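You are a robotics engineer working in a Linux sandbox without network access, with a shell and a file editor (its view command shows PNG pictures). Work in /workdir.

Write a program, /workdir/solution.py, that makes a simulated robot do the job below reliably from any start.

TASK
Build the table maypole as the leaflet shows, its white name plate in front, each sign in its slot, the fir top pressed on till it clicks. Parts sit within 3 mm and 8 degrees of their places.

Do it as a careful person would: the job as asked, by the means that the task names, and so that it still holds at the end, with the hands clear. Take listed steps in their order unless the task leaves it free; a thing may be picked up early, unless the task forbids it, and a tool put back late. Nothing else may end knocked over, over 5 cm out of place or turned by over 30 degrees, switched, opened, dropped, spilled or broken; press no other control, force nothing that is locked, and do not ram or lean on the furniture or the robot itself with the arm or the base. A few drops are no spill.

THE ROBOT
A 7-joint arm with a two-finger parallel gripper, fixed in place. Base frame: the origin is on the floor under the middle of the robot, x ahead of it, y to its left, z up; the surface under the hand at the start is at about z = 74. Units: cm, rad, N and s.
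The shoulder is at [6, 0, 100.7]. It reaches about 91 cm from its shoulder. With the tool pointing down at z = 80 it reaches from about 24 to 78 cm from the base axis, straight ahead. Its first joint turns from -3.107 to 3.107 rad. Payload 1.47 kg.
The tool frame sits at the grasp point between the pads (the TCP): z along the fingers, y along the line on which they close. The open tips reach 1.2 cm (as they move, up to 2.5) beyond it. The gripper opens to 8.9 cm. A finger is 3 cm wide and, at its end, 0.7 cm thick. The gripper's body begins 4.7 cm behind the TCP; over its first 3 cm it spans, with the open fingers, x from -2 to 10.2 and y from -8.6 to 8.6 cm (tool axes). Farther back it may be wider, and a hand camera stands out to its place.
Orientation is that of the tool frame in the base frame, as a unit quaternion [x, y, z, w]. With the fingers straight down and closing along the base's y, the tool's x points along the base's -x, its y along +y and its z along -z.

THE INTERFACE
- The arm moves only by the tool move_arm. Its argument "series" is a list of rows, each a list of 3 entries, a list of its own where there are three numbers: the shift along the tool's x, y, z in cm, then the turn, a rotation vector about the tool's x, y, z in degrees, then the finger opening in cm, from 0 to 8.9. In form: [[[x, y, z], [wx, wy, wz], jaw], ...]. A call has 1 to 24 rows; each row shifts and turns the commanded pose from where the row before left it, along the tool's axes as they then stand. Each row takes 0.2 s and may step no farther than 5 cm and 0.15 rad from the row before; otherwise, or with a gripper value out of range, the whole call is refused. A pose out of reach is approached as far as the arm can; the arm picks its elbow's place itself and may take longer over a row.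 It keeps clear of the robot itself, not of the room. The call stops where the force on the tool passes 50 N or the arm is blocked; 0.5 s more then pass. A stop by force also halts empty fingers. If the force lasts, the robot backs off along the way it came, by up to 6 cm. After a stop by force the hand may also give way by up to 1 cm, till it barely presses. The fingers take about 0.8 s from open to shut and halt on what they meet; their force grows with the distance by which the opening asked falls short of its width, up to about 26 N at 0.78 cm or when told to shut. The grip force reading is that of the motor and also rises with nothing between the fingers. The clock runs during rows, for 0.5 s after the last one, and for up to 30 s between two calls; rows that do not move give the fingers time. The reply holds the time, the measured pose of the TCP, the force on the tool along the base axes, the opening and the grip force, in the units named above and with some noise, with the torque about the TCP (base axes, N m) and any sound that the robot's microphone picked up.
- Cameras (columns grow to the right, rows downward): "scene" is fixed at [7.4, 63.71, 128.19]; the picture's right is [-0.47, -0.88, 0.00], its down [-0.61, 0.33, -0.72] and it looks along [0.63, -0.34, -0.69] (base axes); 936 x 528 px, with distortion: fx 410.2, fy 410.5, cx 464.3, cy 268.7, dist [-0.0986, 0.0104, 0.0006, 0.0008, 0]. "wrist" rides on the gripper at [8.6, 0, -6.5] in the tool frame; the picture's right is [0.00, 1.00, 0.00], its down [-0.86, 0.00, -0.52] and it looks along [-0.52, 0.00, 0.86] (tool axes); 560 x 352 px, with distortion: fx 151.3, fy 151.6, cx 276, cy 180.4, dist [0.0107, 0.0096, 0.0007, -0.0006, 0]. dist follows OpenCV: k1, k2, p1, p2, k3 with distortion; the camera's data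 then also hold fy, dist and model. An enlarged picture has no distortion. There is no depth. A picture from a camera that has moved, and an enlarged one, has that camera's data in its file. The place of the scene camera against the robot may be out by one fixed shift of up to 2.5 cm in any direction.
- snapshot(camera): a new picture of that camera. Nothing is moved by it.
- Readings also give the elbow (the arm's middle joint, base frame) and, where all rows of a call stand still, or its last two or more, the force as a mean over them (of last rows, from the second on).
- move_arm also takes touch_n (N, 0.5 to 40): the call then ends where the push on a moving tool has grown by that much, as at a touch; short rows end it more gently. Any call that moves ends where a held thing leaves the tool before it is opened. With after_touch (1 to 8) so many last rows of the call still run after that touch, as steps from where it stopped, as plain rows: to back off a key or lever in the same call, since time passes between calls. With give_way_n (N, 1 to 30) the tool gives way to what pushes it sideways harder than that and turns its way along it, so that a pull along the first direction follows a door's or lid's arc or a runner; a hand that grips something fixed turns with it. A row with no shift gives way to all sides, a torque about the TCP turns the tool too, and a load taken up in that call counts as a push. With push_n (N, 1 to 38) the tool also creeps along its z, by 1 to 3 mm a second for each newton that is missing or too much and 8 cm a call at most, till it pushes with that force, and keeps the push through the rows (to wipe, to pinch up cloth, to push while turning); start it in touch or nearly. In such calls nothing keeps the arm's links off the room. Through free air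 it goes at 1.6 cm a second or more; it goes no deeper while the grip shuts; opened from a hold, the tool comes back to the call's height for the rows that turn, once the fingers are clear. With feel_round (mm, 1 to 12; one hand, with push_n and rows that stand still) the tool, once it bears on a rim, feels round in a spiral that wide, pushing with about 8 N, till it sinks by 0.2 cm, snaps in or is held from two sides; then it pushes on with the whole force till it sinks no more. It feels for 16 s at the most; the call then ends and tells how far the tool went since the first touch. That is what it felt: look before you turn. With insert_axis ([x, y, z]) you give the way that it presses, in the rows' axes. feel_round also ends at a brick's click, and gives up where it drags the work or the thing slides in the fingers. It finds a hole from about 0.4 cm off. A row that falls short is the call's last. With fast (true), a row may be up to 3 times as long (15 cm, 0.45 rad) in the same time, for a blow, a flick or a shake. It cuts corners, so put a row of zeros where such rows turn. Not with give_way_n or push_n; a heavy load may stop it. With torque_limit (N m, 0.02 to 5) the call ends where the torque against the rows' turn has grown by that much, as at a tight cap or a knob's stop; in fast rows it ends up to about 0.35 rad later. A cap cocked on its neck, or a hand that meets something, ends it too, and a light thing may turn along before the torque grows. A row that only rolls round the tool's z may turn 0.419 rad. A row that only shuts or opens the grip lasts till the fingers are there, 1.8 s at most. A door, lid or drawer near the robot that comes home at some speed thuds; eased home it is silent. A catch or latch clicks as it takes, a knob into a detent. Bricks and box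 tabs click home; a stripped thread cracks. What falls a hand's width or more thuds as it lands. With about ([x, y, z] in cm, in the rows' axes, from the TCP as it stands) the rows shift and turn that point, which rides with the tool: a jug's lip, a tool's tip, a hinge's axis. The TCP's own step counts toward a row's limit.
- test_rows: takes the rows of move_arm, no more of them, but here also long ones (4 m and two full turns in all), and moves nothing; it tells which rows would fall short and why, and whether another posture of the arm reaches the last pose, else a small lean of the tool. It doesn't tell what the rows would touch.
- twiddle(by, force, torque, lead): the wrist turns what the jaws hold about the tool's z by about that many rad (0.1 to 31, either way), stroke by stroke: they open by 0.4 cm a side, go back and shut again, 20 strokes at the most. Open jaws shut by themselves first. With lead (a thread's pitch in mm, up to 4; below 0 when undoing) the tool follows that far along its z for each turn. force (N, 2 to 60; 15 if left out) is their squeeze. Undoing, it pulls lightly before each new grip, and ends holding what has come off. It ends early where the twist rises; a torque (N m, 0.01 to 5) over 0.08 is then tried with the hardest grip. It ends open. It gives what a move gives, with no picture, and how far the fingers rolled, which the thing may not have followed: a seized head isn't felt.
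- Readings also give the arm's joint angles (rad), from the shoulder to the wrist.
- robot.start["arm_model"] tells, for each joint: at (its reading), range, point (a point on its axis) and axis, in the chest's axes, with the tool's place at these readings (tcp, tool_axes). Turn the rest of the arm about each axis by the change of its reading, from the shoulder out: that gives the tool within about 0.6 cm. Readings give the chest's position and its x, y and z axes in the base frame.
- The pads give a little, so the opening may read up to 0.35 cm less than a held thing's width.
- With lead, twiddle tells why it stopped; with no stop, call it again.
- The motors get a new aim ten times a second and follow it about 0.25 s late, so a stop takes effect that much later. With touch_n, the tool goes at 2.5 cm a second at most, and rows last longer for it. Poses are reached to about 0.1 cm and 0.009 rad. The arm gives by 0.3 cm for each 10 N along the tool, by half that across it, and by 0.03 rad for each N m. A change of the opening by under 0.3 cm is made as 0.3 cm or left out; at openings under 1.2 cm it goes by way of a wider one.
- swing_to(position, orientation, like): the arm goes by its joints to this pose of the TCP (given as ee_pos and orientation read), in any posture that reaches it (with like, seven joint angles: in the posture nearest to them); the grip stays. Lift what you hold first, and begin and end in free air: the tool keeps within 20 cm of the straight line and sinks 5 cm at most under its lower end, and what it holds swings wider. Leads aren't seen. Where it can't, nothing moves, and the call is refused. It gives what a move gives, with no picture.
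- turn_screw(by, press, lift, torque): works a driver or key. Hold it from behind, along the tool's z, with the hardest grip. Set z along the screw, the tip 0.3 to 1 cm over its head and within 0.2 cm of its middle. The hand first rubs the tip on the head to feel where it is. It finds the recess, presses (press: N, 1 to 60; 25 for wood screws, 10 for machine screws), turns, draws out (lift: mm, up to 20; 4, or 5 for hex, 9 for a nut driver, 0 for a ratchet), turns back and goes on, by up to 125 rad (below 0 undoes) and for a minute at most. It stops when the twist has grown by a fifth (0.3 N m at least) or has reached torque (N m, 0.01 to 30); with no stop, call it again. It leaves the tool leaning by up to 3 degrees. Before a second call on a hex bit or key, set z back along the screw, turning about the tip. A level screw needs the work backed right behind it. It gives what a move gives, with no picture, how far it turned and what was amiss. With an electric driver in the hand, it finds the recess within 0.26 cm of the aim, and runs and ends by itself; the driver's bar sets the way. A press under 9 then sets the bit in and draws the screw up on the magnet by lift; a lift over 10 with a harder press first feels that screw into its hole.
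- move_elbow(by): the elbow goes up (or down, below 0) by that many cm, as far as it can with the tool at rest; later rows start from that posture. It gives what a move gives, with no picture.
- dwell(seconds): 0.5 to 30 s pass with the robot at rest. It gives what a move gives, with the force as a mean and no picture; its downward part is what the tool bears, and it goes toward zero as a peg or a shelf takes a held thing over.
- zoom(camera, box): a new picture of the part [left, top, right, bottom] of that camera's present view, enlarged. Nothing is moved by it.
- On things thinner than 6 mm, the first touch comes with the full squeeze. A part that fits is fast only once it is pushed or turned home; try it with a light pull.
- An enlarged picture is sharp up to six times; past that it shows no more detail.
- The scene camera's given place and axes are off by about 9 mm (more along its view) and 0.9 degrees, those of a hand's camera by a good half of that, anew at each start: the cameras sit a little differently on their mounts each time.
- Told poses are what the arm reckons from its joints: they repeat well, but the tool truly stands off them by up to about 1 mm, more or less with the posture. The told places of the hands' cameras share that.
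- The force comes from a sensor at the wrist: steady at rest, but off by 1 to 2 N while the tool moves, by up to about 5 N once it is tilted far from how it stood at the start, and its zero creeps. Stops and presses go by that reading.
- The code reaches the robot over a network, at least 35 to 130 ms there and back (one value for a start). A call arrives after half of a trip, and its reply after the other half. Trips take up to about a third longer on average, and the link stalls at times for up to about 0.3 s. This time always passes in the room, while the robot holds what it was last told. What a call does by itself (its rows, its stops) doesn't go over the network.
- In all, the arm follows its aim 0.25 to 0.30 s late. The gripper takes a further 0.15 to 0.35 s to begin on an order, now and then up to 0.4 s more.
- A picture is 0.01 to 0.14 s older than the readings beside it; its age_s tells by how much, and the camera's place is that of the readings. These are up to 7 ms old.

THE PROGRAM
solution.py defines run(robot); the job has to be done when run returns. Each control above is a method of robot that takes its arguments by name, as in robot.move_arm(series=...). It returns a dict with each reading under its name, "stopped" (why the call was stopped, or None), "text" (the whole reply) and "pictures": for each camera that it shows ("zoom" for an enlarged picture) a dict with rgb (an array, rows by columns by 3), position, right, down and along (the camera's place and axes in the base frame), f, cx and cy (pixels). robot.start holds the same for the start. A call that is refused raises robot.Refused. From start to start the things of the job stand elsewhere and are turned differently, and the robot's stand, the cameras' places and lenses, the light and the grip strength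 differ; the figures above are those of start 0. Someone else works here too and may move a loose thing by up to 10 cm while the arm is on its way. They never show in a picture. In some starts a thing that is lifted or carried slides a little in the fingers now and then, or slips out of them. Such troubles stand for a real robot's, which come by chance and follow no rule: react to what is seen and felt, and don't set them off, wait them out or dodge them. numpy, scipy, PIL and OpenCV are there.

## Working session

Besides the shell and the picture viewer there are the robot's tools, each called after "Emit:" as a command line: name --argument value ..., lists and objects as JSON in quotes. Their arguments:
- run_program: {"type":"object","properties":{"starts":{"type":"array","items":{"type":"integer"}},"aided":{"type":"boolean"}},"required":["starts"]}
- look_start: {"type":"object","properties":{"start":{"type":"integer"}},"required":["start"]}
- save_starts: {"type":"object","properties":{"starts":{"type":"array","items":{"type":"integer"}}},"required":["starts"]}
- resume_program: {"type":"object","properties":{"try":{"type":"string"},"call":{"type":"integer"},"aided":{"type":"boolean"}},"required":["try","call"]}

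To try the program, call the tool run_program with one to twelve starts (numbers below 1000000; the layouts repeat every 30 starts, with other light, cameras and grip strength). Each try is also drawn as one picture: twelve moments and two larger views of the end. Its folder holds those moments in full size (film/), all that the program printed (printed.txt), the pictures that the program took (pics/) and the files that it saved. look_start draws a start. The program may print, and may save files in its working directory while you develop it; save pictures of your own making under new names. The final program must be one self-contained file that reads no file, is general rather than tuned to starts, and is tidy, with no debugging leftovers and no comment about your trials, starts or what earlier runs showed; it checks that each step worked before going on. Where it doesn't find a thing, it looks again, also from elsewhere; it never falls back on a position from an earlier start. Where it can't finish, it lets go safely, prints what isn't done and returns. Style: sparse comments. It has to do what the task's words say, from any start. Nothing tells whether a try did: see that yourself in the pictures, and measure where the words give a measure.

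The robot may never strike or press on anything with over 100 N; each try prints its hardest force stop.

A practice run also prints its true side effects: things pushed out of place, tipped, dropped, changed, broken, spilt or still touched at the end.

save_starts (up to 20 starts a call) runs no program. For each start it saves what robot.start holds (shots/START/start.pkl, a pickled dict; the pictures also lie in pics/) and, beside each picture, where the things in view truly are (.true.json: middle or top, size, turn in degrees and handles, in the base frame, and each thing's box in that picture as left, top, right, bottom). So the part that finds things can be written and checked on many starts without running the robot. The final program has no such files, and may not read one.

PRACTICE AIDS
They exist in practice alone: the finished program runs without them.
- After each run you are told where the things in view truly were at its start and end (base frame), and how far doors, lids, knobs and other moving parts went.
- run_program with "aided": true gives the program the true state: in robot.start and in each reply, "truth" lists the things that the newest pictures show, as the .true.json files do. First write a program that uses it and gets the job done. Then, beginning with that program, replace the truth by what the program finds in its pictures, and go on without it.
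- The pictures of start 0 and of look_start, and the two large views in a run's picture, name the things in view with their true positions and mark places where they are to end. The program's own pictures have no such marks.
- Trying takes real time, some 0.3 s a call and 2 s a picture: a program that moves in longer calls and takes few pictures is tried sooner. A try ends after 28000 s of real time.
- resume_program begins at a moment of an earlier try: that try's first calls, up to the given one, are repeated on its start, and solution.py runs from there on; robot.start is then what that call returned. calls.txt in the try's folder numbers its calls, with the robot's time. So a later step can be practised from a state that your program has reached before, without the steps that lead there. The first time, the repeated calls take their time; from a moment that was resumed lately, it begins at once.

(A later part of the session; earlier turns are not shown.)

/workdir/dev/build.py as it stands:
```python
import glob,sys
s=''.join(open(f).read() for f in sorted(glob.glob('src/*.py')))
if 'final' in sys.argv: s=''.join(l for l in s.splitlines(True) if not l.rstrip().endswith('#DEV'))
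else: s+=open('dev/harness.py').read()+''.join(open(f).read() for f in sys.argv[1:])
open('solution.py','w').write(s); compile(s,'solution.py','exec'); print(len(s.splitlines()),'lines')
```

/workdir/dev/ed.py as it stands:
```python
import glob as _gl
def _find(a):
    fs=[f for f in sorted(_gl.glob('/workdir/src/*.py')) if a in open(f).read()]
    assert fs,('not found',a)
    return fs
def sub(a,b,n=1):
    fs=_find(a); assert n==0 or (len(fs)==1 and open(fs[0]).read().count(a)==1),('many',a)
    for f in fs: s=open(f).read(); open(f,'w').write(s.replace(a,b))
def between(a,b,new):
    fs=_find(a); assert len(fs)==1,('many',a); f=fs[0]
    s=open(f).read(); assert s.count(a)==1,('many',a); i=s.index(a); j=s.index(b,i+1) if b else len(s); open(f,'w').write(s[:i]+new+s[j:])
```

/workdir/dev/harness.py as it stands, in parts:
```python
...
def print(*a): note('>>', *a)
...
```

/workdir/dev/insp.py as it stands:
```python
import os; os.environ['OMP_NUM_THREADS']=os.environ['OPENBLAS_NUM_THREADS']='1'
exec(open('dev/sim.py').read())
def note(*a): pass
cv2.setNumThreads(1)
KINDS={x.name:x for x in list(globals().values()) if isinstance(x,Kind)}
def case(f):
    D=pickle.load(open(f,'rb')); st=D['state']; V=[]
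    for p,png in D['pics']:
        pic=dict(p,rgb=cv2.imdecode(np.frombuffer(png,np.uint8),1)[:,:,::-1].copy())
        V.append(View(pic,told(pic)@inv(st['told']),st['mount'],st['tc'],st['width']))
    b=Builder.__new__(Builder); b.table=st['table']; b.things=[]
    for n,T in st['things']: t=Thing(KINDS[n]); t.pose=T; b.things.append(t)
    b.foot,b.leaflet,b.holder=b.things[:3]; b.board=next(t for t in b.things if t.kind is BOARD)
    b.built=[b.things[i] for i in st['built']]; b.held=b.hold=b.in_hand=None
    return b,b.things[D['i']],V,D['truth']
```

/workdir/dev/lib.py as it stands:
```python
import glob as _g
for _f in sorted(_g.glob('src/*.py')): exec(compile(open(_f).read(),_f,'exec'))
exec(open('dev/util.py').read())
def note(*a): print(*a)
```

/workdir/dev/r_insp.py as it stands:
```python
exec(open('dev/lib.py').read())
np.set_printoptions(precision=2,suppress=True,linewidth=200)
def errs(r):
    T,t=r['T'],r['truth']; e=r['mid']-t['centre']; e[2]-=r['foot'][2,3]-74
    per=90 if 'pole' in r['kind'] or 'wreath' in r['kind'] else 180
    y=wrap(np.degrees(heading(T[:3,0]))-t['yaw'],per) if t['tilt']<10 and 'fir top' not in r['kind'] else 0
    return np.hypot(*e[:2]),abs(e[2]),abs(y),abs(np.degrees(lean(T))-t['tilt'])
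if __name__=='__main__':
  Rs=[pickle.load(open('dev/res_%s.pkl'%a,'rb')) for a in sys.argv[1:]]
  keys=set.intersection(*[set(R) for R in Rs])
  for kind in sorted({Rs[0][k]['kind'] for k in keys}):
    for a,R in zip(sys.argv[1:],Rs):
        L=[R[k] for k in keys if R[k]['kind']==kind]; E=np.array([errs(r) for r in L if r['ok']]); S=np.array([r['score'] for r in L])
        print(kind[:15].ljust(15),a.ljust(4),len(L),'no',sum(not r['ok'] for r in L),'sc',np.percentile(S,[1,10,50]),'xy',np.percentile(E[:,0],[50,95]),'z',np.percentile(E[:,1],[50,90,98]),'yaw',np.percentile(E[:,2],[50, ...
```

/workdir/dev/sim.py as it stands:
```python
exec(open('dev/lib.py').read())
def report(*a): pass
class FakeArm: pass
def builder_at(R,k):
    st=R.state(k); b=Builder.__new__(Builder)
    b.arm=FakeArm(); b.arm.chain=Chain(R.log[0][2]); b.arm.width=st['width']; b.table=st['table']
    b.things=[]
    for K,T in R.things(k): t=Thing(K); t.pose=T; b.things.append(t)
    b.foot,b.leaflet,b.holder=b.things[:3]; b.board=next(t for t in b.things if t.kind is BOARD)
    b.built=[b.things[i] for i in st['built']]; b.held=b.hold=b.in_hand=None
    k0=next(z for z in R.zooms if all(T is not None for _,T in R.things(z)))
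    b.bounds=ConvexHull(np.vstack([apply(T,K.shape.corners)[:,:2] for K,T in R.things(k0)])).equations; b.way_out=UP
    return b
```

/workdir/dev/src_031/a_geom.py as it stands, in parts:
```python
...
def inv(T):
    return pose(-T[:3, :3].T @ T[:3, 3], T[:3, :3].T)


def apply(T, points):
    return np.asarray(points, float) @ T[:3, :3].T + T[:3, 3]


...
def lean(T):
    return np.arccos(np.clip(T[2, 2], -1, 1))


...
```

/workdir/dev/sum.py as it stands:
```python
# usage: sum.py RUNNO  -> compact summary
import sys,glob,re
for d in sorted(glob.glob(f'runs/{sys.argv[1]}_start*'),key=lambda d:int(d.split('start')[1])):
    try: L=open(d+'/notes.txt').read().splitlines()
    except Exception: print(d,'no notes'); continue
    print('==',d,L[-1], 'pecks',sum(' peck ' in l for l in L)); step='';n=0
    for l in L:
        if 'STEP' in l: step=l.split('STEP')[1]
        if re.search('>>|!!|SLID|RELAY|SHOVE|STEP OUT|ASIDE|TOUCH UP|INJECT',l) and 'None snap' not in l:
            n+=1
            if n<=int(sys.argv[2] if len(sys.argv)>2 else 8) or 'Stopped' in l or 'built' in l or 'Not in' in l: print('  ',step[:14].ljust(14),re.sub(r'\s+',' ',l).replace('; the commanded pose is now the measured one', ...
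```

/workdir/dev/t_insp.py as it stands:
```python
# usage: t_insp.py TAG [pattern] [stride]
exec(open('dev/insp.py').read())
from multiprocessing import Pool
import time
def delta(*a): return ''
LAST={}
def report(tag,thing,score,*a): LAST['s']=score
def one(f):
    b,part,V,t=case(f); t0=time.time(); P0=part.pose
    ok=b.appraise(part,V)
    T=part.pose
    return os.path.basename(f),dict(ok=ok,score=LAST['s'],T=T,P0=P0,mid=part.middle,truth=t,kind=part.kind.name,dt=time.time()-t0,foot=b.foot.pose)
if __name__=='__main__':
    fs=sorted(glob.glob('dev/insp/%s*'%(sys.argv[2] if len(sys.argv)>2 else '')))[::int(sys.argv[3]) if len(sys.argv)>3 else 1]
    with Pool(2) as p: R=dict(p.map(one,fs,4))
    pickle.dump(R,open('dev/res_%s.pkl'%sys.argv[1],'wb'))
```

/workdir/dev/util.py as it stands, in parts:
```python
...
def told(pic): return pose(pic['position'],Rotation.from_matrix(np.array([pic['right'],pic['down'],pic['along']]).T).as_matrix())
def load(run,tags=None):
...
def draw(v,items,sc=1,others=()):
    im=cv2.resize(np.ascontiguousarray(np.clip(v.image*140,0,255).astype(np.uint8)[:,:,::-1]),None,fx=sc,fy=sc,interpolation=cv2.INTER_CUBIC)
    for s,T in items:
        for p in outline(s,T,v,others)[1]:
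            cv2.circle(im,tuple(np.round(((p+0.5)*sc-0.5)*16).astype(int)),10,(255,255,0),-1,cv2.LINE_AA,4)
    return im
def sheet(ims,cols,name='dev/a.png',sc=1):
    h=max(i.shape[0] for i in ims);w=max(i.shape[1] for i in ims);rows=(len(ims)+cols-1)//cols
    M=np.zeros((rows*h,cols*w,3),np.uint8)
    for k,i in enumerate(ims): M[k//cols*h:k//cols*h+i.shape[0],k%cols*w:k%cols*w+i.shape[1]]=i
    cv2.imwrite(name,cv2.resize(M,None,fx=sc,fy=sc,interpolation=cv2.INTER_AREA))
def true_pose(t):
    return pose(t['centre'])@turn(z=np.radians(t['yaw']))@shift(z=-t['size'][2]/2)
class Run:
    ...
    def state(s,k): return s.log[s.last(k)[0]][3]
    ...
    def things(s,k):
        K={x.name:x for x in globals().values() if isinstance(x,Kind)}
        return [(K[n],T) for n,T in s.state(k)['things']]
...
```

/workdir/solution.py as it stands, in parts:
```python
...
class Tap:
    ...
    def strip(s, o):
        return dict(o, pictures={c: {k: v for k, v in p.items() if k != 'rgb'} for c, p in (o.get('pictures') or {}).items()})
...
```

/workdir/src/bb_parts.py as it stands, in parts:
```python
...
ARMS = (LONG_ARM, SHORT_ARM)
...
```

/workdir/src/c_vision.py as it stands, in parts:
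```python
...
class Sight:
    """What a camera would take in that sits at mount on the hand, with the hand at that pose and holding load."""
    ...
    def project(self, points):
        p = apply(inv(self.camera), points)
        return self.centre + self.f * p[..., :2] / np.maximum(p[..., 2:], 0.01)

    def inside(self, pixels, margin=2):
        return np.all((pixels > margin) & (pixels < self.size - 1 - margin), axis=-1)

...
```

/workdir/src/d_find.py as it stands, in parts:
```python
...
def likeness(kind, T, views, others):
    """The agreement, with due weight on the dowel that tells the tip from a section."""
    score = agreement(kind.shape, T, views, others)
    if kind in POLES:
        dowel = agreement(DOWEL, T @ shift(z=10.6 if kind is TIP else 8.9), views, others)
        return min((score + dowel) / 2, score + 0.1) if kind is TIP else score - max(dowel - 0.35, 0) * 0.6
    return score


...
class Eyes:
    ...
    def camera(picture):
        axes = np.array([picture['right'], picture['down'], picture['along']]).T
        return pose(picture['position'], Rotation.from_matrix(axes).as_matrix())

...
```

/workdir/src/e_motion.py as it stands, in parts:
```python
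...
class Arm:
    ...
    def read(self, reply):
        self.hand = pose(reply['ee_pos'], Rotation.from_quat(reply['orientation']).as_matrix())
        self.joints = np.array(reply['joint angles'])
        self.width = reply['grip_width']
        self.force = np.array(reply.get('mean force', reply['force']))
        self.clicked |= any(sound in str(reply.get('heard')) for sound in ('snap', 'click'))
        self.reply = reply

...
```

```bash
cd /workdir && python3 - <<'E'
__name__='x'
exec(open('dev/r_insp.py').read())
R=pickle.load(open('dev/res_new.pkl','rb')); B=pickle.load(open('dev/res_base.pkl','rb'))
for k,r in R.items():
    e=errs(r); e0=errs(B[k])
    if 'arm' in k and (e[1]>.17 or e0[1]>.17): print(k[:-4],np.array(e0),np.array(e),r['truth']['centre'][2],r['truth']['tilt'],round(B[k]['score'],2),round(r['score'],2),round(np.degrees(lean(r['P0']))),round(np.degrees(lean(r['T']))))
E
```

```text
long-cross-arm_028_start33_394 [0.13 0.06 0.88 0.01] [  0.4    0.71   0.9  109.41] 82.5 0 0.79 0.81 0 109
long-cross-arm_028_start40_820 [0.06 0.1  0.16 0.  ] [ 0.32  0.66  0.17 69.97] 82.5 0 0.79 0.79 0 70
long-cross-arm_029_start57_470 [0.14 0.04 0.72 0.02] [  0.25   0.63   0.7  113.15] 82.5 0 0.78 0.78 0 113
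long-cross-arm_029_start57_894 [0.1  0.05 0.63 0.03] [ 0.28  0.75  0.61 69.52] 82.5 0 0.76 0.78 0 70
long-cross-arm_029_start60_862 [0.15 0.04 0.65 0.01] [ 0.27  0.74  0.63 69.58] 82.5 0 0.78 0.79 0 70
long-cross-arm_029_start66_420 [0.08 0.11 0.19 0.  ] [  0.2    0.58   0.19 114.83] 82.5 0 0.76 0.8 0 115
long-cross-arm_029_start66_625 [0.1  0.01 0.18 0.01] [ 0.21  0.76  0.18 68.98] 82.5 0 0.76 0.78 0 69
long-cross-arm_030_start40_435 [0.02 0.06 0.71 0.01] [  0.3    0.7    0.71 109.75] 82.5 0 0.81 0.82 1 110
long-cross-arm_030_start40_837 [0.07 0.09 0.7  0.01] [ 0.35  0.66  0.7  69.59] 82.5 0 0.79 0.81 0 70
long-cross-arm_030_start66_839 [0.06 0.2  0.4  0.01] [  0.32   0.57   0.37 105.3 ] 82.5 0 0.7 0.79 0 105
long-cross-arm_030_start78_386 [0.07 0.15 0.72 0.01] [  0.33   0.62   0.71 109.77] 82.5 0 0.81 0.81 1 110
long-cross-arm_031_start35_1058 [0.06 0.01 0.31 0.02] [ 0.28  0.75  0.31 69.98] 82.5 0 0.8 0.83 0 70
long-cross-arm_031_start35_542 [0.05 0.08 0.37 0.02] [  0.31   0.7    0.37 110.89] 82.5 0 0.79 0.81 0 111
long-cross-arm_031_start38_152 [ 0.27  0.38  0.26 89.98] [0.07 0.01 0.25 0.02] 74.6 0 0.73 0.94 88 0
long-cross-arm_031_start42_372 [0.16 0.32 0.78 0.  ] [  0.04   0.04   0.79 113.37] 82.5 0 0.76 0.8 0 113
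long-cross-arm_031_start43_1185 [0.06 0.13 0.23 0.01] [ 0.27  0.63  0.23 69.22] 82.5 0 0.78 0.8 0 69
long-cross-arm_031_start43_845 [0.07 0.16 0.26 0.  ] [  0.23   0.54   0.26 113.65] 82.5 0 0.8 0.81 0 114
```

```bash
cd /workdir && python3 - <<'E'
exec(open('dev/ed.py').read())
sub('''max(dowel - 0.35, 0) * 0.6
    return score
''','''max(dowel - 0.35, 0) * 0.6
    return score - 0.1 * (kind in ARMS and lean(T) > 0.8)  # a cross arm looks much the same on its side
''')
E
timeout 570 python3 dev/t_insp.py new '*cross'; python3 dev/r_insp.py base new; python3 dev/build.py
```

```text
long cross arm  base 110 no 0 sc [0.68 0.76 0.82] xy [0.07 0.15] z [0.04 0.11 0.2 ] yaw [0.4 0.8 0.9] tilt [  0.1 180. ] 0.7s
long cross arm  new  110 no 0 sc [0.68 0.77 0.83] xy [0.07 0.13] z [0.03 0.11 0.16] yaw [0.4 0.8 0.9] tilt [  0.1 180. ] 1.2s
short cross arm base 98 no 0 sc [0.78 0.81 0.89] xy [0.07 0.15] z [0.02 0.06 0.09] yaw [0.3 0.7 1. ] tilt [  0.1 180. ] 0.6s
short cross arm new  98 no 0 sc [0.79 0.82 0.91] xy [0.07 0.13] z [0.01 0.06 0.09] yaw [0.3 0.7 1. ] tilt [  0.1 180. ] 0.9s
2244 lines
```

Emit:
run_program --starts '[38,44,45,46,47,49]' --aided true

```text
start 38: the program ran to its end; ended at 1319 s after 885 calls; force stops 0; side effects: none; picture: runs/032_start38/film.png
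truly, at the start (base frame, cm): striped pole section middle [61.6, 19.2, 78.2], turned 42.0 degrees; long cross arm middle [39.9, 54.1, 74.6], turned 63.0 degrees; striped pole section middle [65.7, 49.5, 78.2], turned -164.0 degrees; short cross arm middle [62.6, 28.4, 74.6], turned -111.0 degrees; striped pole tip middle [53.6, 56.8, 81.4], turned -78.0 degrees; blue stein sign middle [49.1, 3.9, 77.0], turned -93.0 degrees; yellow skep sign middle [43.1, 11.1, 77.0], turned -93.0 degrees; white heart sign middle [48.7, -2.9, 77.0], turned -93.0 degrees; green fir sign middle [42.3, -2.5, 77.0], turned -93.0 degrees; red bell sign middle [42.7, 4.3, 77.0], turned -93.0 degrees; black flower sign middle [49.5, 10.7, 77.0], turned -93.0 degrees; large wreath middle [59.4, 9.5, 75.4], turned 163.0 degrees; small wreath middle [73.1, -6.5, 75.4], turned 159.0 degrees; little fir top middle [55.5, -5.5, 76.8], turned -65.0 degrees; maypole foot middle [49.0, 26.0, 76.1], turned -90.0 degrees; sign holder middle [45.9, 4.1, 74.8], turned -93.0 degrees
truly, at the end (base frame, cm): striped pole section middle [49.0, 26.0, 87.3], turned 1.0 degrees; long cross arm middle [49.1, 26.1, 82.5], turned 90.0 degrees; striped pole section middle [49.0, 26.0, 80.6], turned -180.0 degrees; short cross arm middle [49.1, 26.0, 89.2], turned -89.0 degrees; striped pole tip middle [49.0, 26.0, 96.0], turned -89.0 degrees; blue stein sign middle [49.0, 35.1, 84.5], turned -88.0 degrees; yellow skep sign middle [49.0, 30.7, 84.5], turned -90.0 degrees; white heart sign middle [49.1, 21.5, 84.5], turned -89.0 degrees; green fir sign middle [49.1, 17.1, 84.5], turned -90.0 degrees; red bell sign middle [49.0, 30.6, 91.2], turned -89.0 degrees; black flower sign middle [49.1, 21.4,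 91.2], turned -89.0 degrees; large wreath middle [49.0, 26.1, 96.7], turned -176.0 degrees; small wreath middle [49.0, 26.0, 99.5], turned 180.0 degrees; little fir top middle [49.0, 26.0, 103.8], turned -29.0 degrees

start 44: the program ran to its end; ended at 1388 s after 955 calls; force stops 0; side effects: none; picture: runs/032_start44/film.png
truly, at the start (base frame, cm): striped pole section middle [9.5, 76.4, 78.2], turned -144.0 degrees; long cross arm middle [13.2, 38.2, 74.6], turned 151.0 degrees; striped pole section middle [31.3, 63.5, 78.2], turned -168.0 degrees; short cross arm middle [19.0, 49.5, 74.6], turned -82.0 degrees; striped pole tip middle [18.8, 66.2, 81.4], turned -46.0 degrees; blue stein sign middle [43.0, 25.4, 77.0], turned -19.0 degrees; yellow skep sign middle [34.5, 21.5, 77.0], turned -19.0 degrees; white heart sign middle [49.4, 23.2, 77.0], turned -19.0 degrees; green fir sign middle [47.4, 17.2, 77.0], turned -19.0 degrees; red bell sign middle [41.0, 19.3, 77.0], turned -19.0 degrees; black flower sign middle [36.5, 27.6, 77.0], turned -19.0 degrees; large wreath middle [42.2, 48.0, 75.4], turned -158.0 degrees; small wreath middle [60.9, 9.9, 75.4], turned -130.0 degrees; little fir top middle [59.7, 25.4, 76.8], turned -49.0 degrees; sign holder middle [42.0, 22.4, 74.8], turned -19.0 degrees; maypole foot middle [30.4, 38.9, 76.1], turned -45.0 degrees
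truly, at the end (base frame, cm): striped pole section middle [30.4, 38.9, 80.6], turned -135.0 degrees; long cross arm middle [30.4, 38.9, 82.5], turned 134.0 degrees; striped pole section middle [30.4, 38.9, 87.3], turned 132.0 degrees; short cross arm middle [30.4, 38.9, 89.2], turned -46.0 degrees; striped pole tip middle [30.4, 38.9, 96.0], turned -51.0 degrees; blue stein sign middle [24.2, 45.3, 84.5], turned -46.0 degrees; yellow skep sign middle [27.3, 42.2, 84.5], turned -46.0 degrees; white heart sign middle [33.6, 35.6, 84.5], turned -45.0 degrees; green fir sign middle [36.6, 32.5, 84.5], turned -45.0 degrees; red bell sign middle [27.3, 42.3, 91.2], turned -46.0 degrees; black flower sign middle [33.6, 35.7, 91.2], turned 134.0 degrees; large wreath middle [30.3, 38.9, 96.7], turned -135.0 degrees; small wreath middle [30.4, 39.0, 99.5], turned -40.0 degrees; little fir top middle [30.4, 38.9, 103.8], turned -13.0 degrees

start 45: the program ran to its end; ended at 1267 s after 913 calls; force stops 0; side effects: none; picture: runs/032_start45/film.png
truly, at the start (base frame, cm): striped pole section middle [4.8, 47.7, 78.2], turned 28.0 degrees; long cross arm middle [-1.3, 61.5, 74.6], turned -102.0 degrees; striped pole section middle [17.9, 77.8, 78.2], turned 70.0 degrees; short cross arm middle [13.4, 48.2, 74.6], turned -123.0 degrees; striped pole tip middle [18.8, 64.3, 81.4], turned -37.0 degrees; blue stein sign middle [42.2, 24.0, 77.0], turned -27.0 degrees; yellow skep sign middle [33.3, 21.3, 77.0], turned -27.0 degrees; white heart sign middle [48.3, 21.0, 77.0], turned -27.0 degrees; green fir sign middle [45.4, 15.2, 77.0], turned -27.0 degrees; red bell sign middle [39.3, 18.3, 77.0], turned -27.0 degrees; black flower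 sign middle [36.1, 27.0, 77.0], turned -27.0 degrees; large wreath middle [56.5, 37.0, 75.4], turned -129.0 degrees; small wreath middle [54.7, 10.4, 75.4], turned -133.0 degrees; little fir top middle [64.0, 25.1, 76.8], turned -70.0 degrees; maypole foot middle [26.9, 42.4, 76.1], turned -45.0 degrees; leaflet middle [43.7, 68.3, 87.3], turned -46.0 degrees
truly, at the end (base frame, cm): striped pole section middle [26.9, 42.5, 87.3], turned -45.0 degrees; long cross arm middle [26.9, 42.4, 82.5], turned -45.0 degrees; striped pole section middle [26.9, 42.4, 80.6], turned 135.0 degrees; short cross arm middle [26.8, 42.4, 89.2], turned 135.0 degrees; striped pole tip middle [26.9, 42.5, 96.0], turned -45.0 degrees; blue stein sign middle [20.6, 48.9, 84.5], turned -45.0 degrees; yellow skep sign middle [23.7, 45.7, 84.5], turned -45.0 degrees; white heart sign middle [30.2, 39.2, 84.5], turned -45.0 degrees; green fir sign middle [33.2, 36.1, 84.5], turned -45.0 degrees; red bell sign middle [23.6, 45.7, 91.2], turned -45.0 degrees; black flower sign middle [30.1, 39.2, 91.2], turned -45.0 degrees; large wreath middle [26.9, 42.5, 96.7], turned -136.0 degrees; small wreath middle [26.9, 42.5, 99.5], turned -45.0 degrees; little fir top middle [26.9, 42.5, 103.8], turned -27.0 degrees

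start 46: the program ran to its end; ended at 1243 s after 876 calls; force stops 0; side effects: none; picture: runs/032_start46/film.png
truly, at the start (base frame, cm): striped pole section middle [32.2, 37.3, 78.2], turned -160.0 degrees; long cross arm middle [9.9, 52.1, 74.6], turned 131.0 degrees; striped pole section middle [18.1, 50.2, 78.2], turned -139.0 degrees; short cross arm middle [30.2, 61.7, 74.6], turned 101.0 degrees; striped pole tip middle [35.8, 73.1, 81.4], turned -34.0 degrees; blue stein sign middle [58.1, 23.3, 77.0], turned -52.0 degrees; yellow skep sign middle [48.9, 24.8, 77.0], turned -52.0 degrees; white heart sign middle [62.3, 17.9, 77.0], turned -52.0 degrees; green fir sign middle [57.2, 14.0, 77.0], turned -52.0 degrees; red bell sign middle [53.1, 19.4, 77.0], turned -52.0 degrees; black flower sign middle [54.0, 28.7, 77.0], turned -52.0 degrees; large wreath middle [57.6, 41.9, 75.4], turned 156.0 degrees; small wreath middle [80.9, 22.6, 75.4], turned 57.0 degrees; little fir top middle [68.3, 27.6, 76.8], turned -18.0 degrees; maypole foot middle [37.5, 46.0, 76.1], turned -45.0 degrees; sign holder middle [55.6, 21.4, 74.8], turned -52.0 degrees
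truly, at the end (base frame, cm): striped pole section middle [37.5, 46.0, 80.6], turned -135.0 degrees; long cross arm middle [37.5, 45.9, 82.5], turned 135.0 degrees; striped pole section middle [37.5, 46.0, 87.3], turned -135.0 degrees; short cross arm middle [37.5, 46.0, 89.2], turned 135.0 degrees; striped pole tip middle [37.5, 46.1, 96.0], turned -45.0 degrees; blue stein sign middle [31.2, 52.3, 84.5], turned -46.0 degrees; yellow skep sign middle [34.3, 49.2, 84.5], turned -45.0 degrees; white heart sign middle [40.7, 42.7, 84.5], turned -45.0 degrees; green fir sign middle [43.8, 39.5, 84.5], turned -47.0 degrees; red bell sign middle [34.2, 49.2, 91.2], turned -43.0 degrees; black flower sign middle [40.7, 42.8, 91.2], turned -45.0 degrees; large wreath middle [37.4, 46.1, 96.7], turned 135.0 degrees; small wreath middle [37.5, 46.1, 99.5], turned 139.0 degrees; little fir top middle [37.5, 46.1, 103.8], turned 5.0 degrees

start 47: the program ran to its end; ended at 1237 s after 886 calls; force stops 0; side effects: none; picture: runs/032_start47/film.png
truly, at the start (base frame, cm): striped pole section middle [-1.0, 58.7, 78.2], turned 7.0 degrees; long cross arm middle [4.8, 57.2, 74.6], turned 141.0 degrees; striped pole section middle [3.9, 49.7, 78.2], turned -151.0 degrees; short cross arm middle [11.5, 80.3, 74.6], turned -59.0 degrees; striped pole tip middle [14.7, 62.4, 81.4], turned -62.0 degrees; blue stein sign middle [50.0, 21.9, 77.0], turned -48.0 degrees; yellow skep sign middle [40.7, 22.7, 77.0], turned -48.0 degrees; white heart sign middle [54.5, 16.8, 77.0], turned -48.0 degrees; green fir sign middle [49.7, 12.6, 77.0], turned -48.0 degrees; red bell sign middle [45.2, 17.6, 77.0], turned -48.0 degrees; black flower sign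 middle [45.5, 27.0, 77.0], turned -48.0 degrees; large wreath middle [58.0, 28.7, 75.4], turned -12.0 degrees; small wreath middle [75.6, 24.3, 75.4], turned -179.0 degrees; little fir top middle [70.5, 30.2, 76.8], turned -74.0 degrees; peg board middle [14.7, 62.4, 75.2], turned -62.0 degrees
truly, at the end (base frame, cm): striped pole section middle [30.4, 46.0, 87.3], turned -46.0 degrees; long cross arm middle [30.4, 46.0, 82.5], turned -45.0 degrees; striped pole section middle [30.4, 46.0, 80.6], turned 136.0 degrees; short cross arm middle [30.4, 46.0, 89.2], turned -46.0 degrees; striped pole tip middle [30.5, 46.0, 96.0], turned -45.0 degrees; blue stein sign middle [24.1, 52.4, 84.5], turned -46.0 degrees; yellow skep sign middle [27.2, 49.2, 84.5], turned -45.0 degrees; white heart sign middle [33.7, 42.7, 84.5], turned -46.0 degrees; green fir sign middle [36.7, 39.6, 84.5], turned -45.0 degrees; red bell sign middle [27.2, 49.3, 91.2], turned -45.0 degrees; black flower sign middle [33.6, 42.8, 91.2], turned -46.0 degrees; large wreath middle [30.5, 46.0, 96.7], turned 41.0 degrees; small wreath middle [30.5, 46.0, 99.5], turned -135.0 degrees; little fir top middle [30.5, 46.0, 103.8], turned -40.0 degrees

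start 49: the program ran to its end; ended at 1178 s after 840 calls; force stops 0; side effects: none; picture: runs/032_start49/film.png
truly, at the start (base frame, cm): striped pole section middle [28.1, 71.6, 78.2], turned -70.0 degrees; long cross arm middle [23.0, 34.4, 74.6], turned 144.0 degrees; striped pole section middle [20.7, 52.5, 78.2], turned 152.0 degrees; short cross arm middle [7.1, 53.6, 74.6], turned -60.0 degrees; striped pole tip middle [19.7, 69.1, 81.4], turned -47.0 degrees; blue stein sign middle [51.4, 25.6, 77.0], turned -45.0 degrees; yellow skep sign middle [42.1, 25.9, 77.0], turned -45.0 degrees; white heart sign middle [56.3, 20.8, 77.0], turned -45.0 degrees; green fir sign middle [51.7, 16.3, 77.0], turned -45.0 degrees; red bell sign middle [46.9, 21.1, 77.0], turned -45.0 degrees; black flower sign middle [46.6, 30.4, 77.0], turned -45.0 degrees; large wreath middle [53.5, 46.7, 75.4], turned -139.0 degrees; small wreath middle [35.7, 18.7, 75.4], turned 11.0 degrees; little fir top middle [63.1, 30.1, 75.3], turned -85.0 degrees; sign holder middle [49.2, 23.4, 74.8], turned -45.0 degrees
truly, at the end (base frame, cm): striped pole section middle [30.4, 45.9, 87.3], turned -135.0 degrees; long cross arm middle [30.4, 46.0, 82.5], turned 135.0 degrees; striped pole section middle [30.4, 45.9, 80.6], turned 135.0 degrees; short cross arm middle [30.4, 45.9, 89.2], turned -45.0 degrees; striped pole tip middle [30.5, 46.0, 96.0], turned -45.0 degrees; blue stein sign middle [24.1, 52.3, 84.5], turned -45.0 degrees; yellow skep sign middle [27.2, 49.2, 84.5], turned -44.0 degrees; white heart sign middle [33.7, 42.7, 84.5], turned -45.0 degrees; green fir sign middle [36.7, 39.6, 84.5], turned -45.0 degrees; red bell sign middle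 [27.2, 49.2, 91.2], turned -43.0 degrees; black flower sign middle [33.7, 42.6, 91.2], turned -45.0 degrees; large wreath middle [30.5, 45.9, 96.7], turned -135.0 degrees; small wreath middle [30.5, 46.0, 99.5], turned 44.0 degrees; little fir top middle [30.5, 46.0, 103.8], turned -16.0 degrees
```

```bash
cd /workdir; python3 dev/sum.py 032; ls runs/032_start38; rm -rf runs/02[0-9]*/pics runs/030*/pics; df -h . | tail -1
```

```text
== runs/032_start38 [885 1319s] cpu 233 pecks 15
    large wreath  [643 951s] in hand large wreath 0.57 [ 49.02 26.15 106.25] lean 0 yaw 90.4 err [ 0.12 0.05 -0.05] yaw -176.0 tilt 1 SLID [0.38 0.57 0.38] (-0.01 0.02 0.46|-0.0 -0.1 -0.0)
    large wreath  [643 951s] >> Trying again: the large wreath slid in the fingers
    small wreath  [725 1077s] TOUCH UP [0. 0. 2.4]
    small wreath  [744 1102s] TOUCH UP [0. 0. 2.4]
    MEND black fl [884 1315s] >> The maypole is built.
== runs/032_start44 [955 1388s] cpu 248 pecks 23
    OUT short cro [50 64s] STEP OUT short cross arm
    OUT short cro [56 102s] RELAY [ 9.03 54.26 73.99] 0.0 2.0 [0. 0. 6.]
    long cross ar [158 241s] in hand long cross arm 0.88 [30.53 38.89 88.19] lean 0 yaw 135.4 err [ 0.03 -0.01 0.09] yaw 135.0 tilt 0 SLID [0.88 0.85 0.81] (0.02 -0.00 0.21|0.0 0.2 -0.0)
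    long cross ar [158 241s] >> Trying again: the long cross arm slid in the fingers
    black flower  [564 785s] in hand black flower sign 0.78 [33.62 35.68 95.1 ] lean 0 yaw 136.0 err [ 0.02 -0.02 0.1 ] yaw 136.0 tilt 1 SLID [0.43 0.78 0.76] (0.07 -0.00 0.21|-0.0 -0.2 -0.2)
    black flower  [564 785s] >> Trying again: the black flower sign slid in the fingers
    MEND black fl [954 1385s] >> The maypole is built.
== runs/032_start45 [913 1267s] cpu 247 pecks 14
    OUT short cro [50 56s] STEP OUT short cross arm
    OUT short cro [56 93s] RELAY [ 9.87 56.53 73.96] 0.0 2.0 [0. 0. 6.]
    long cross ar [162 242s] in hand long cross arm 0.86 [26.93 42.35 88.28] lean 0 yaw 134.4 err [ 0.03 0.05 -0.02] yaw -46.0 tilt 0 SLID [0.86 0.84 0.79] (0.01 -0.00 0.25|-0.0 0.2 -0.2)
    long cross ar [162 242s] >> Trying again: the long cross arm slid in the fingers
    green fir sig [361 499s] in hand green fir sign 0.64 [33.17 36.1 88.08] lean 0 yaw -44.3 err [-0.03 0. -0.02] yaw -44.0 tilt 1 SLID [0.62 0.64] (0.01 0.00 0.47|-0.0 0.1 -0.1)
    green fir sig [361 499s] >> Trying again: the green fir sign slid in the fingers
    short cross a [479 650s] !! move_arm stopped in row 5: the held thing left the tool None [9.77, 56.59, 78.67] 0.0
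    short cross a [480 652s] >> Trying again: the short cross arm is not in the fingers as it should be
    MEND black fl [912 1263s] >> The maypole is built.
== runs/032_start46 [876 1243s] cpu 228 pecks 17
    OUT short cro [52 62s] STEP OUT short cross arm
    OUT short cro [57 98s] RELAY [17.73 65.7 73.94] 0.0 2.0 [0. 0. 6.]
    MEND black fl [875 1239s] >> The maypole is built.
== runs/032_start47 [886 1238s] cpu 244 pecks 14
    yellow skep s [172 258s] in hand yellow skep sign 0.83 [27.09 49.28 88.29] lean 1 yaw -45.1 err [-0.01 -0.02 -0.01] yaw -45.0 tilt 1 SLID [0.83 0.8 0.75] (0.02 0.01 0.22|-0.0 -0.1 0.2)
    yellow skep s [172 258s] >> Trying again: the yellow skep sign slid in the fingers
    pole tip      [556 750s] !! move_arm stopped in row 12: the held thing left the tool thud [37.35, 54.61, 98.47] 0.0
    pole tip      [556 750s] >> Trying again: the arm was stopped on its way
    small wreath  [743 1038s] TOUCH UP [0. 0. 2.4]
    MEND black fl [885 1234s] >> The maypole is built.
== runs/032_start49 [840 1178s] cpu 233 pecks 15
    blue stein si [261 375s] in hand blue stein sign 0.74 [23.98 52.36 88.1 ] lean 0 yaw -44.4 err [-0.02 -0.04 -0.1 ] yaw -44.0 tilt 0 SLID [0.68 0.74] (0.01 0.00 0.40|-0.0 0.0 -0.0)
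    blue stein si [261 375s] >> Trying again: the blue stein sign slid in the fingers
    MEND black fl [839 1174s] >> The maypole is built.
calls.txt
film
film.png
log.pkl
notes.txt
pics
printed.txt
solution.py
/dev/vda        252G  3.5G   78G   5% /
```

View /workdir/runs/032_start44/film.png

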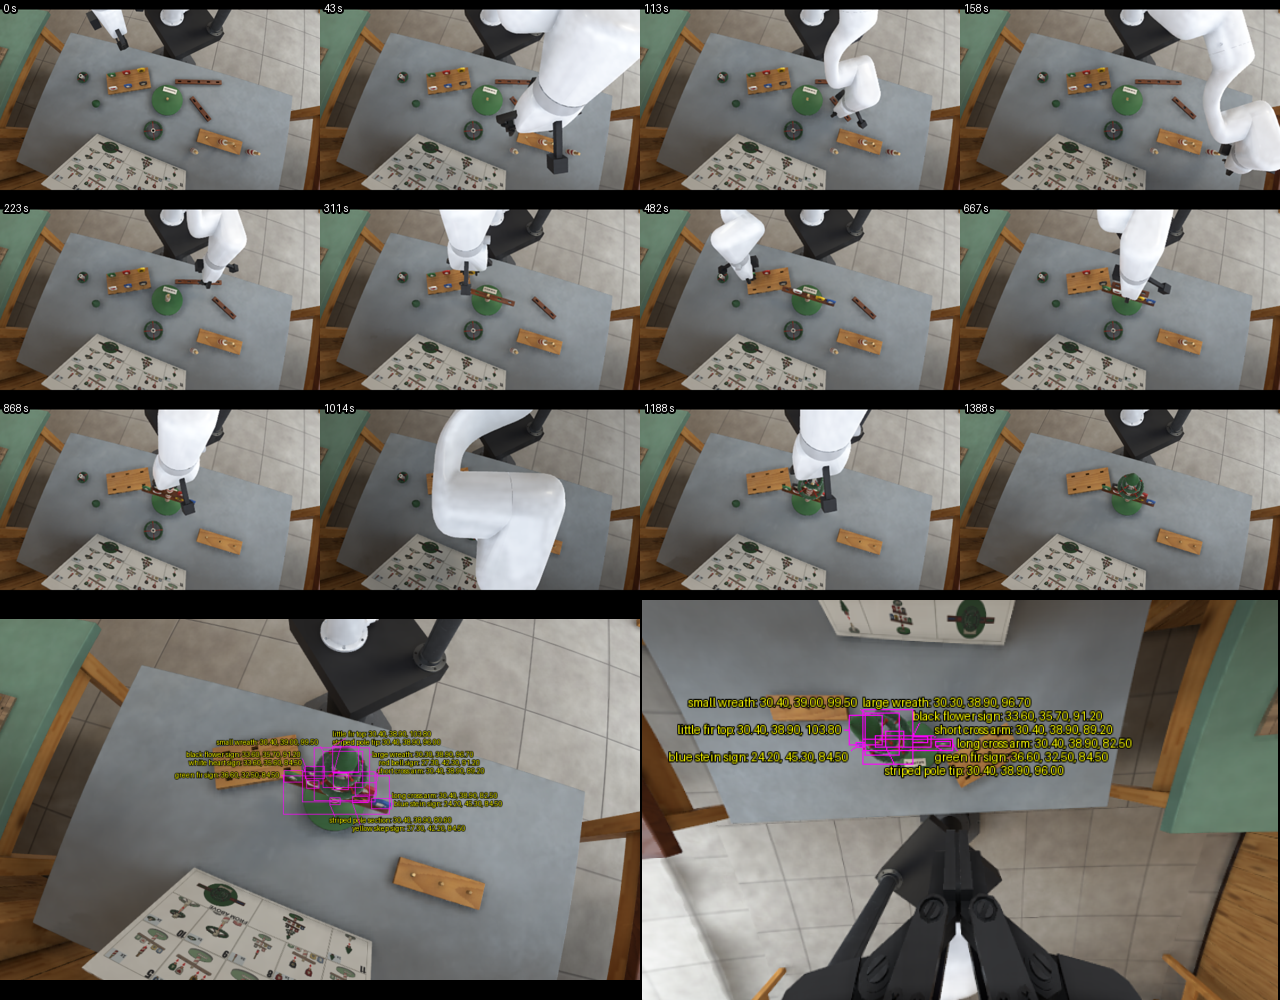

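```bash
cd /workdir && cat > /tmp/t.py <<'E'
exec(open('dev/sim.py').read())
ims=[]
for d in sorted(glob.glob('runs/03[12]_start*')):
    R=Run(d[5:]); k=R.zooms[12]; L=R.things(R.zooms[30])[1][1]
    sheetpts=apply(L,[(-21,5.4,26.5),(21,5.4,26.5),(21,-9.6,.45),(-21,-9.6,.45)])
    best=None
    for z in R.zooms[2:30]:
        p=R.log[z][2]['pictures']['zoom']; st=R.state(R.zooms[30])
        v=Sight(dict(p,rgb=np.zeros((352,560,3))),told(p)@inv(st['told']),st['mount'],8.9); px=v.project(sheetpts)
        a=cv2.contourArea(np.float32(px))*(v.inside(px,-8).all())
        if best is None or a>best[0]: best=a,z,px
    im=cv2.imread(R.files[best[1]]); M=cv2.getPerspectiveTransform(np.float32(best[2]),np.float32([(0,0),(420,0),(420,300),(0,300)]))
    ims.append(cv2.warpPerspective(im,M,(420,300),flags=cv2.INTER_CUBIC)); print(d,int(best[0]),end='; ')
sheet(ims,4)
E
python3 /tmp/t.py; ls pics dev/keep | head -30
```

```text
runs/031_start35 0; runs/031_start37 0; runs/031_start38 0; runs/031_start39 0; runs/031_start42 0; runs/031_start43 0; runs/032_start38 0; runs/032_start44 0; runs/032_start45 0; runs/032_start46 0; runs/032_start47 0; runs/032_start49 0; dev/keep:

pics:
```

View /workdir/dev/a.png

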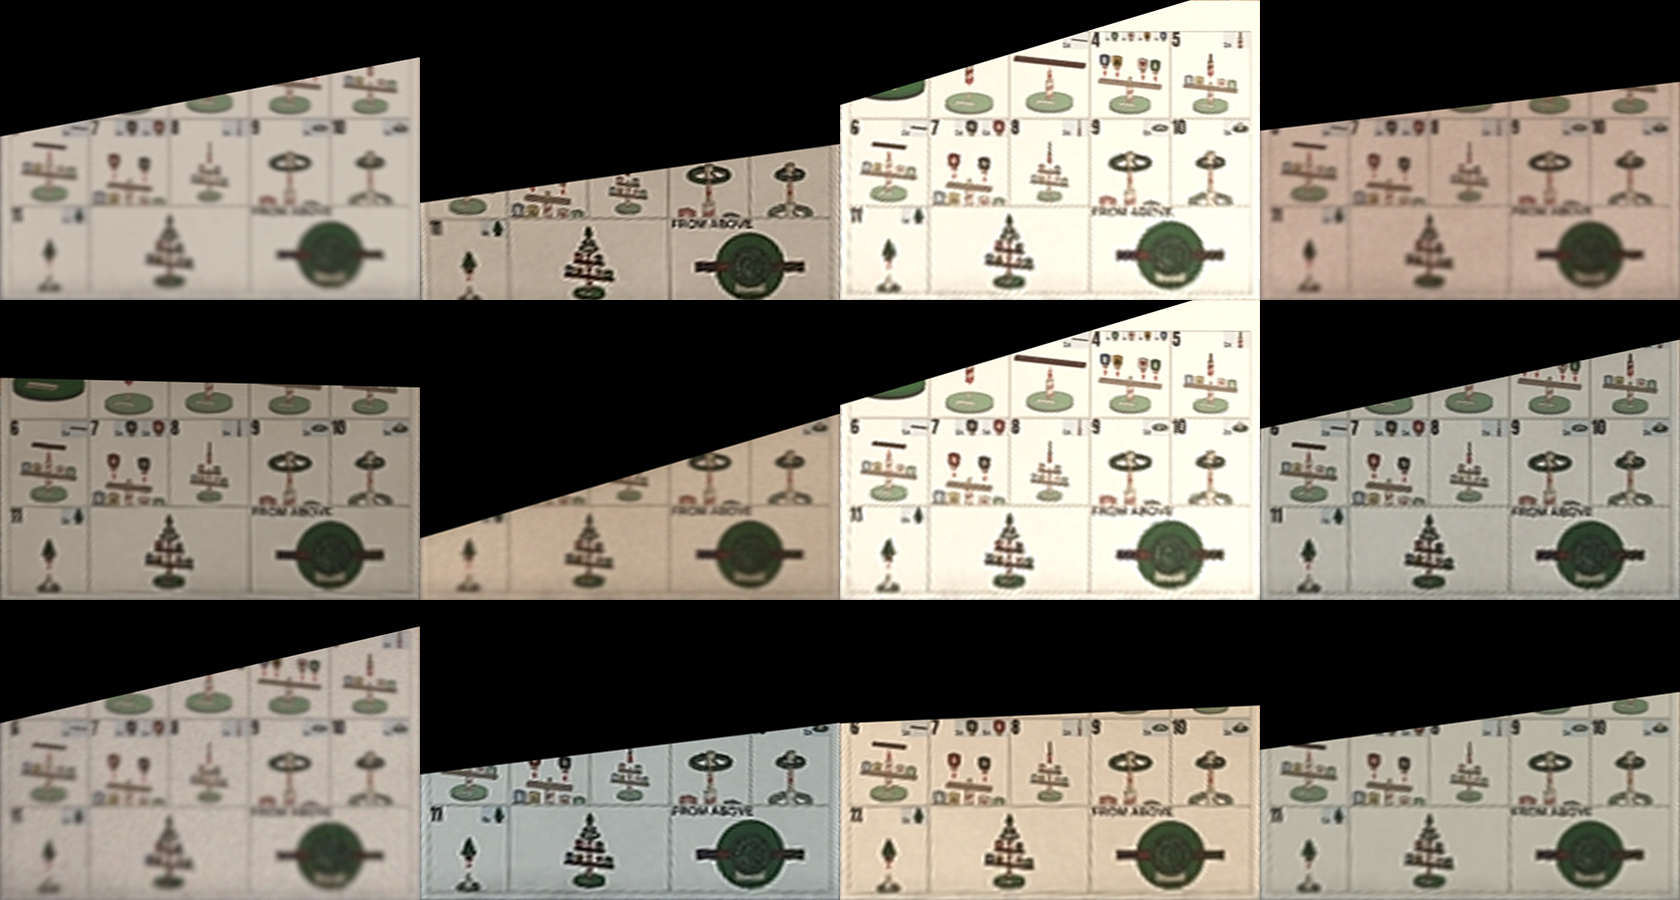

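```bash
cd /workdir && cat > /tmp/t.py <<'E'
exec(open('dev/insp.py').read())
ims=[]
for n in ('blue','yellow','white','green-fir','red','black'):
  for f in sorted(glob.glob('dev/insp/%s*029_start57*'%n)):
    b,part,V,t=case(f); T=true_pose(t)
    if t['tilt']>3 or len({np.sign(apply(inv(T),v.camera[:3,3])[1]) for v in V})<2: continue
    for v in sorted(V,key=lambda v:apply(inv(T),v.camera[:3,3])[1]):
        s=np.sign(apply(inv(T),v.camera[:3,3])[1])
        px=v.project(apply(T,[(2*s,.3*s,5.2),(-2*s,.3*s,5.2),(-2*s,.3*s,.8),(2*s,.3*s,.8)]))
        M=cv2.getPerspectiveTransform(np.float32(px),np.float32([(0,0),(160,0),(160,176),(0,176)]))
        ims.append(cv2.warpPerspective(draw(v,[]),M,(160,176),flags=cv2.INTER_CUBIC))
    break
sheet(ims,6)
E
python3 /tmp/t.py
```

```text
(no output)
```

View /workdir/dev/a.png

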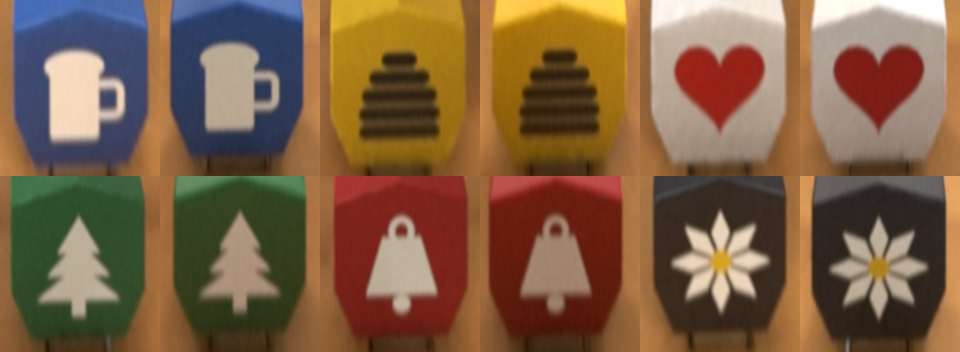

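```bash
cd /workdir && cat > dev/lint.py <<'E'
import ast,re,builtins,collections
s=open('solution.py').read(); T=ast.parse(s)
for i,l in enumerate(s.splitlines(),1):
    if len(l)>120: print(i,len(l),l.strip())
    if l!=l.rstrip(): print('trailing',i)
loads=collections.Counter([n.id for n in ast.walk(T) if isinstance(n,ast.Name) and isinstance(n.ctx,ast.Load)]+[n.attr for n in ast.walk(T) if isinstance(n,ast.Attribute) and isinstance(n.ctx,ast.Load)])
for n in ast.walk(T):
    name=n.name if isinstance(n,(ast.FunctionDef,ast.ClassDef)) else n.id if isinstance(n,ast.Name) and isinstance(n.ctx,ast.Store) else n.attr if isinstance(n,ast.Attribute) and isinstance(n.ctx,ast.Store) else (n.asname or n.name) if isinstance(n,ast.alias) else None
    if name and not loads[name] and name not in('_','__init__','run'): print('unused',name)
G={t.id for n in T.body if isinstance(n,ast.Assign) for x in n.targets for t in ast.walk(x) if isinstance(t,ast.Name)}|{n.name for n in T.body if isinstance(n,(ast.FunctionDef,ast.ClassDef))}|{a.asname or a.name for n in T.body if isinstance(n,(ast.Import,ast.ImportFrom)) for a in n.names}|set(dir(builtins))
for f in [n for n in T.body if isinstance(n,ast.FunctionDef)]+[m for n in T.body if isinstance(n,ast.ClassDef) for m in n.body if isinstance(m,ast.FunctionDef)]:
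    st={n.id for n in ast.walk(f) if isinstance(n,ast.Name) and isinstance(n.ctx,ast.Store)}|{n.arg for n in ast.walk(f) if isinstance(n,ast.arg)}|{n.name for n in ast.walk(f) if isinstance(n,(ast.FunctionDef,ast.ExceptHandler)) and n is not f and n.name}
    ld={n.id for n in ast.walk(f) if isinstance(n,ast.Name) and isinstance(n.ctx,ast.Load)}
    if st-ld-{'_','self'}: print(f.name,'unused local',st-ld-{'_','self'})
    if ld-st-G: print(f.name,'undefined',ld-st-G)
    if st&G: print(f.name,'shadows',st&G)
E
python3 dev/build.py final && python3 dev/lint.py; grep -n "#" solution.py | grep -v "# ----"
```

```text
2171 lines
475 121 TIP = pole_kind('pole tip', [cone(0.5, 5.5, 0.5, 12.3, WOOD, weight=0.5), cone(0.5, 12.3, 0.35, 12.5, WOOD, weight=0.2)],
894 125 best += [T @ pose(shape.middle, rot(w)) @ pose(-shape.middle) for T in best for w in DICE.normal(0, spread, (10, 3))]
1268 123 yield Grip(grip.cost + effort[0] + 2 * abs(aside) + 3 * short + k, tool, grip.hold, effort[1], out)
1352 121 H = pose(np.r_[middle[:2], shape.bottom(T) + 0.2 + DICE.random() ** 2 * (np.ptp(cloud[:, 2]) - 0.6)]) @ H
1474 121 found = sightings(FOOT, views, (), colour_spots(FOOT, GREEN, views, (), self.below(arm.hand[:3, 3]), 70)[:6])
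1913 123 return next(filter(None, (direct_grip(room, room, seat, T, self.goal(seat), choices) for seat in seats)), None)
2118 121 return self.bears(parts[lower + 1], section.shape, section.pose), self.prospect(section, section.pose, upper)
rim shadows {'outline'}
sign_shape unused local {'n'}
16:BERTH = 0.45  # kept from tall things, which tip over unfelt
17:CAMERA = np.array([8.6, 0.0, -6.5])  # in the tool's frame
18:LEVERS = np.array([55, 55, 30, 45, 25, 28, 12.0])  # about how far the hand goes for a rad of each joint
19:DICE = np.random.default_rng(0)  # so that a plan that failed is not simply repeated
368:    shape.cloud[:, 0] *= 0.85  # a sign yields a little in its slot
400:# The pads close on point, reach depth beyond it and stay above floor; only a final hold serves to set the part.
401:# The hand comes from the part's top, or from where the turn side takes the top.
493:# Once found, the tip is followed without its stripes and the holder with its slots.
497:# The leaflet's steps: the part, the step that brought the part it goes on (0 is the foot, None the sign holder),
498:# its seat on that part, and how far it slides in.
642:    # a rounded edge shows a little inside the sharp one
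723:        shaded = 0.6 * (colours == WHITE) * view.colours[BARE, v, u]  # white in the shade is as grey as the table
839:    return score - 0.1 * (kind in ARMS and lean(T) > 0.8)  # a cross arm looks much the same on its side
1088:        if len(self.load) > 1:  # it is better carried over the table than over its edge
1194:# tool is the tool's pose in the part's frame; out leads to where the hand comes from.
1338:    hands = []  # with their lowest point at the origin
1733:        if self.hold.width > 0.8:  # a sign that is held by its faces shows only its edge
2003:        missed = before and tab_shows(before, look_at_tab(), self.in_hand)  # a cross arm tips too easily to be felt
2139:            if step.kind in (SHORT_ARM, LARGE_WREATH):  # these will be in the way of what is under them
```

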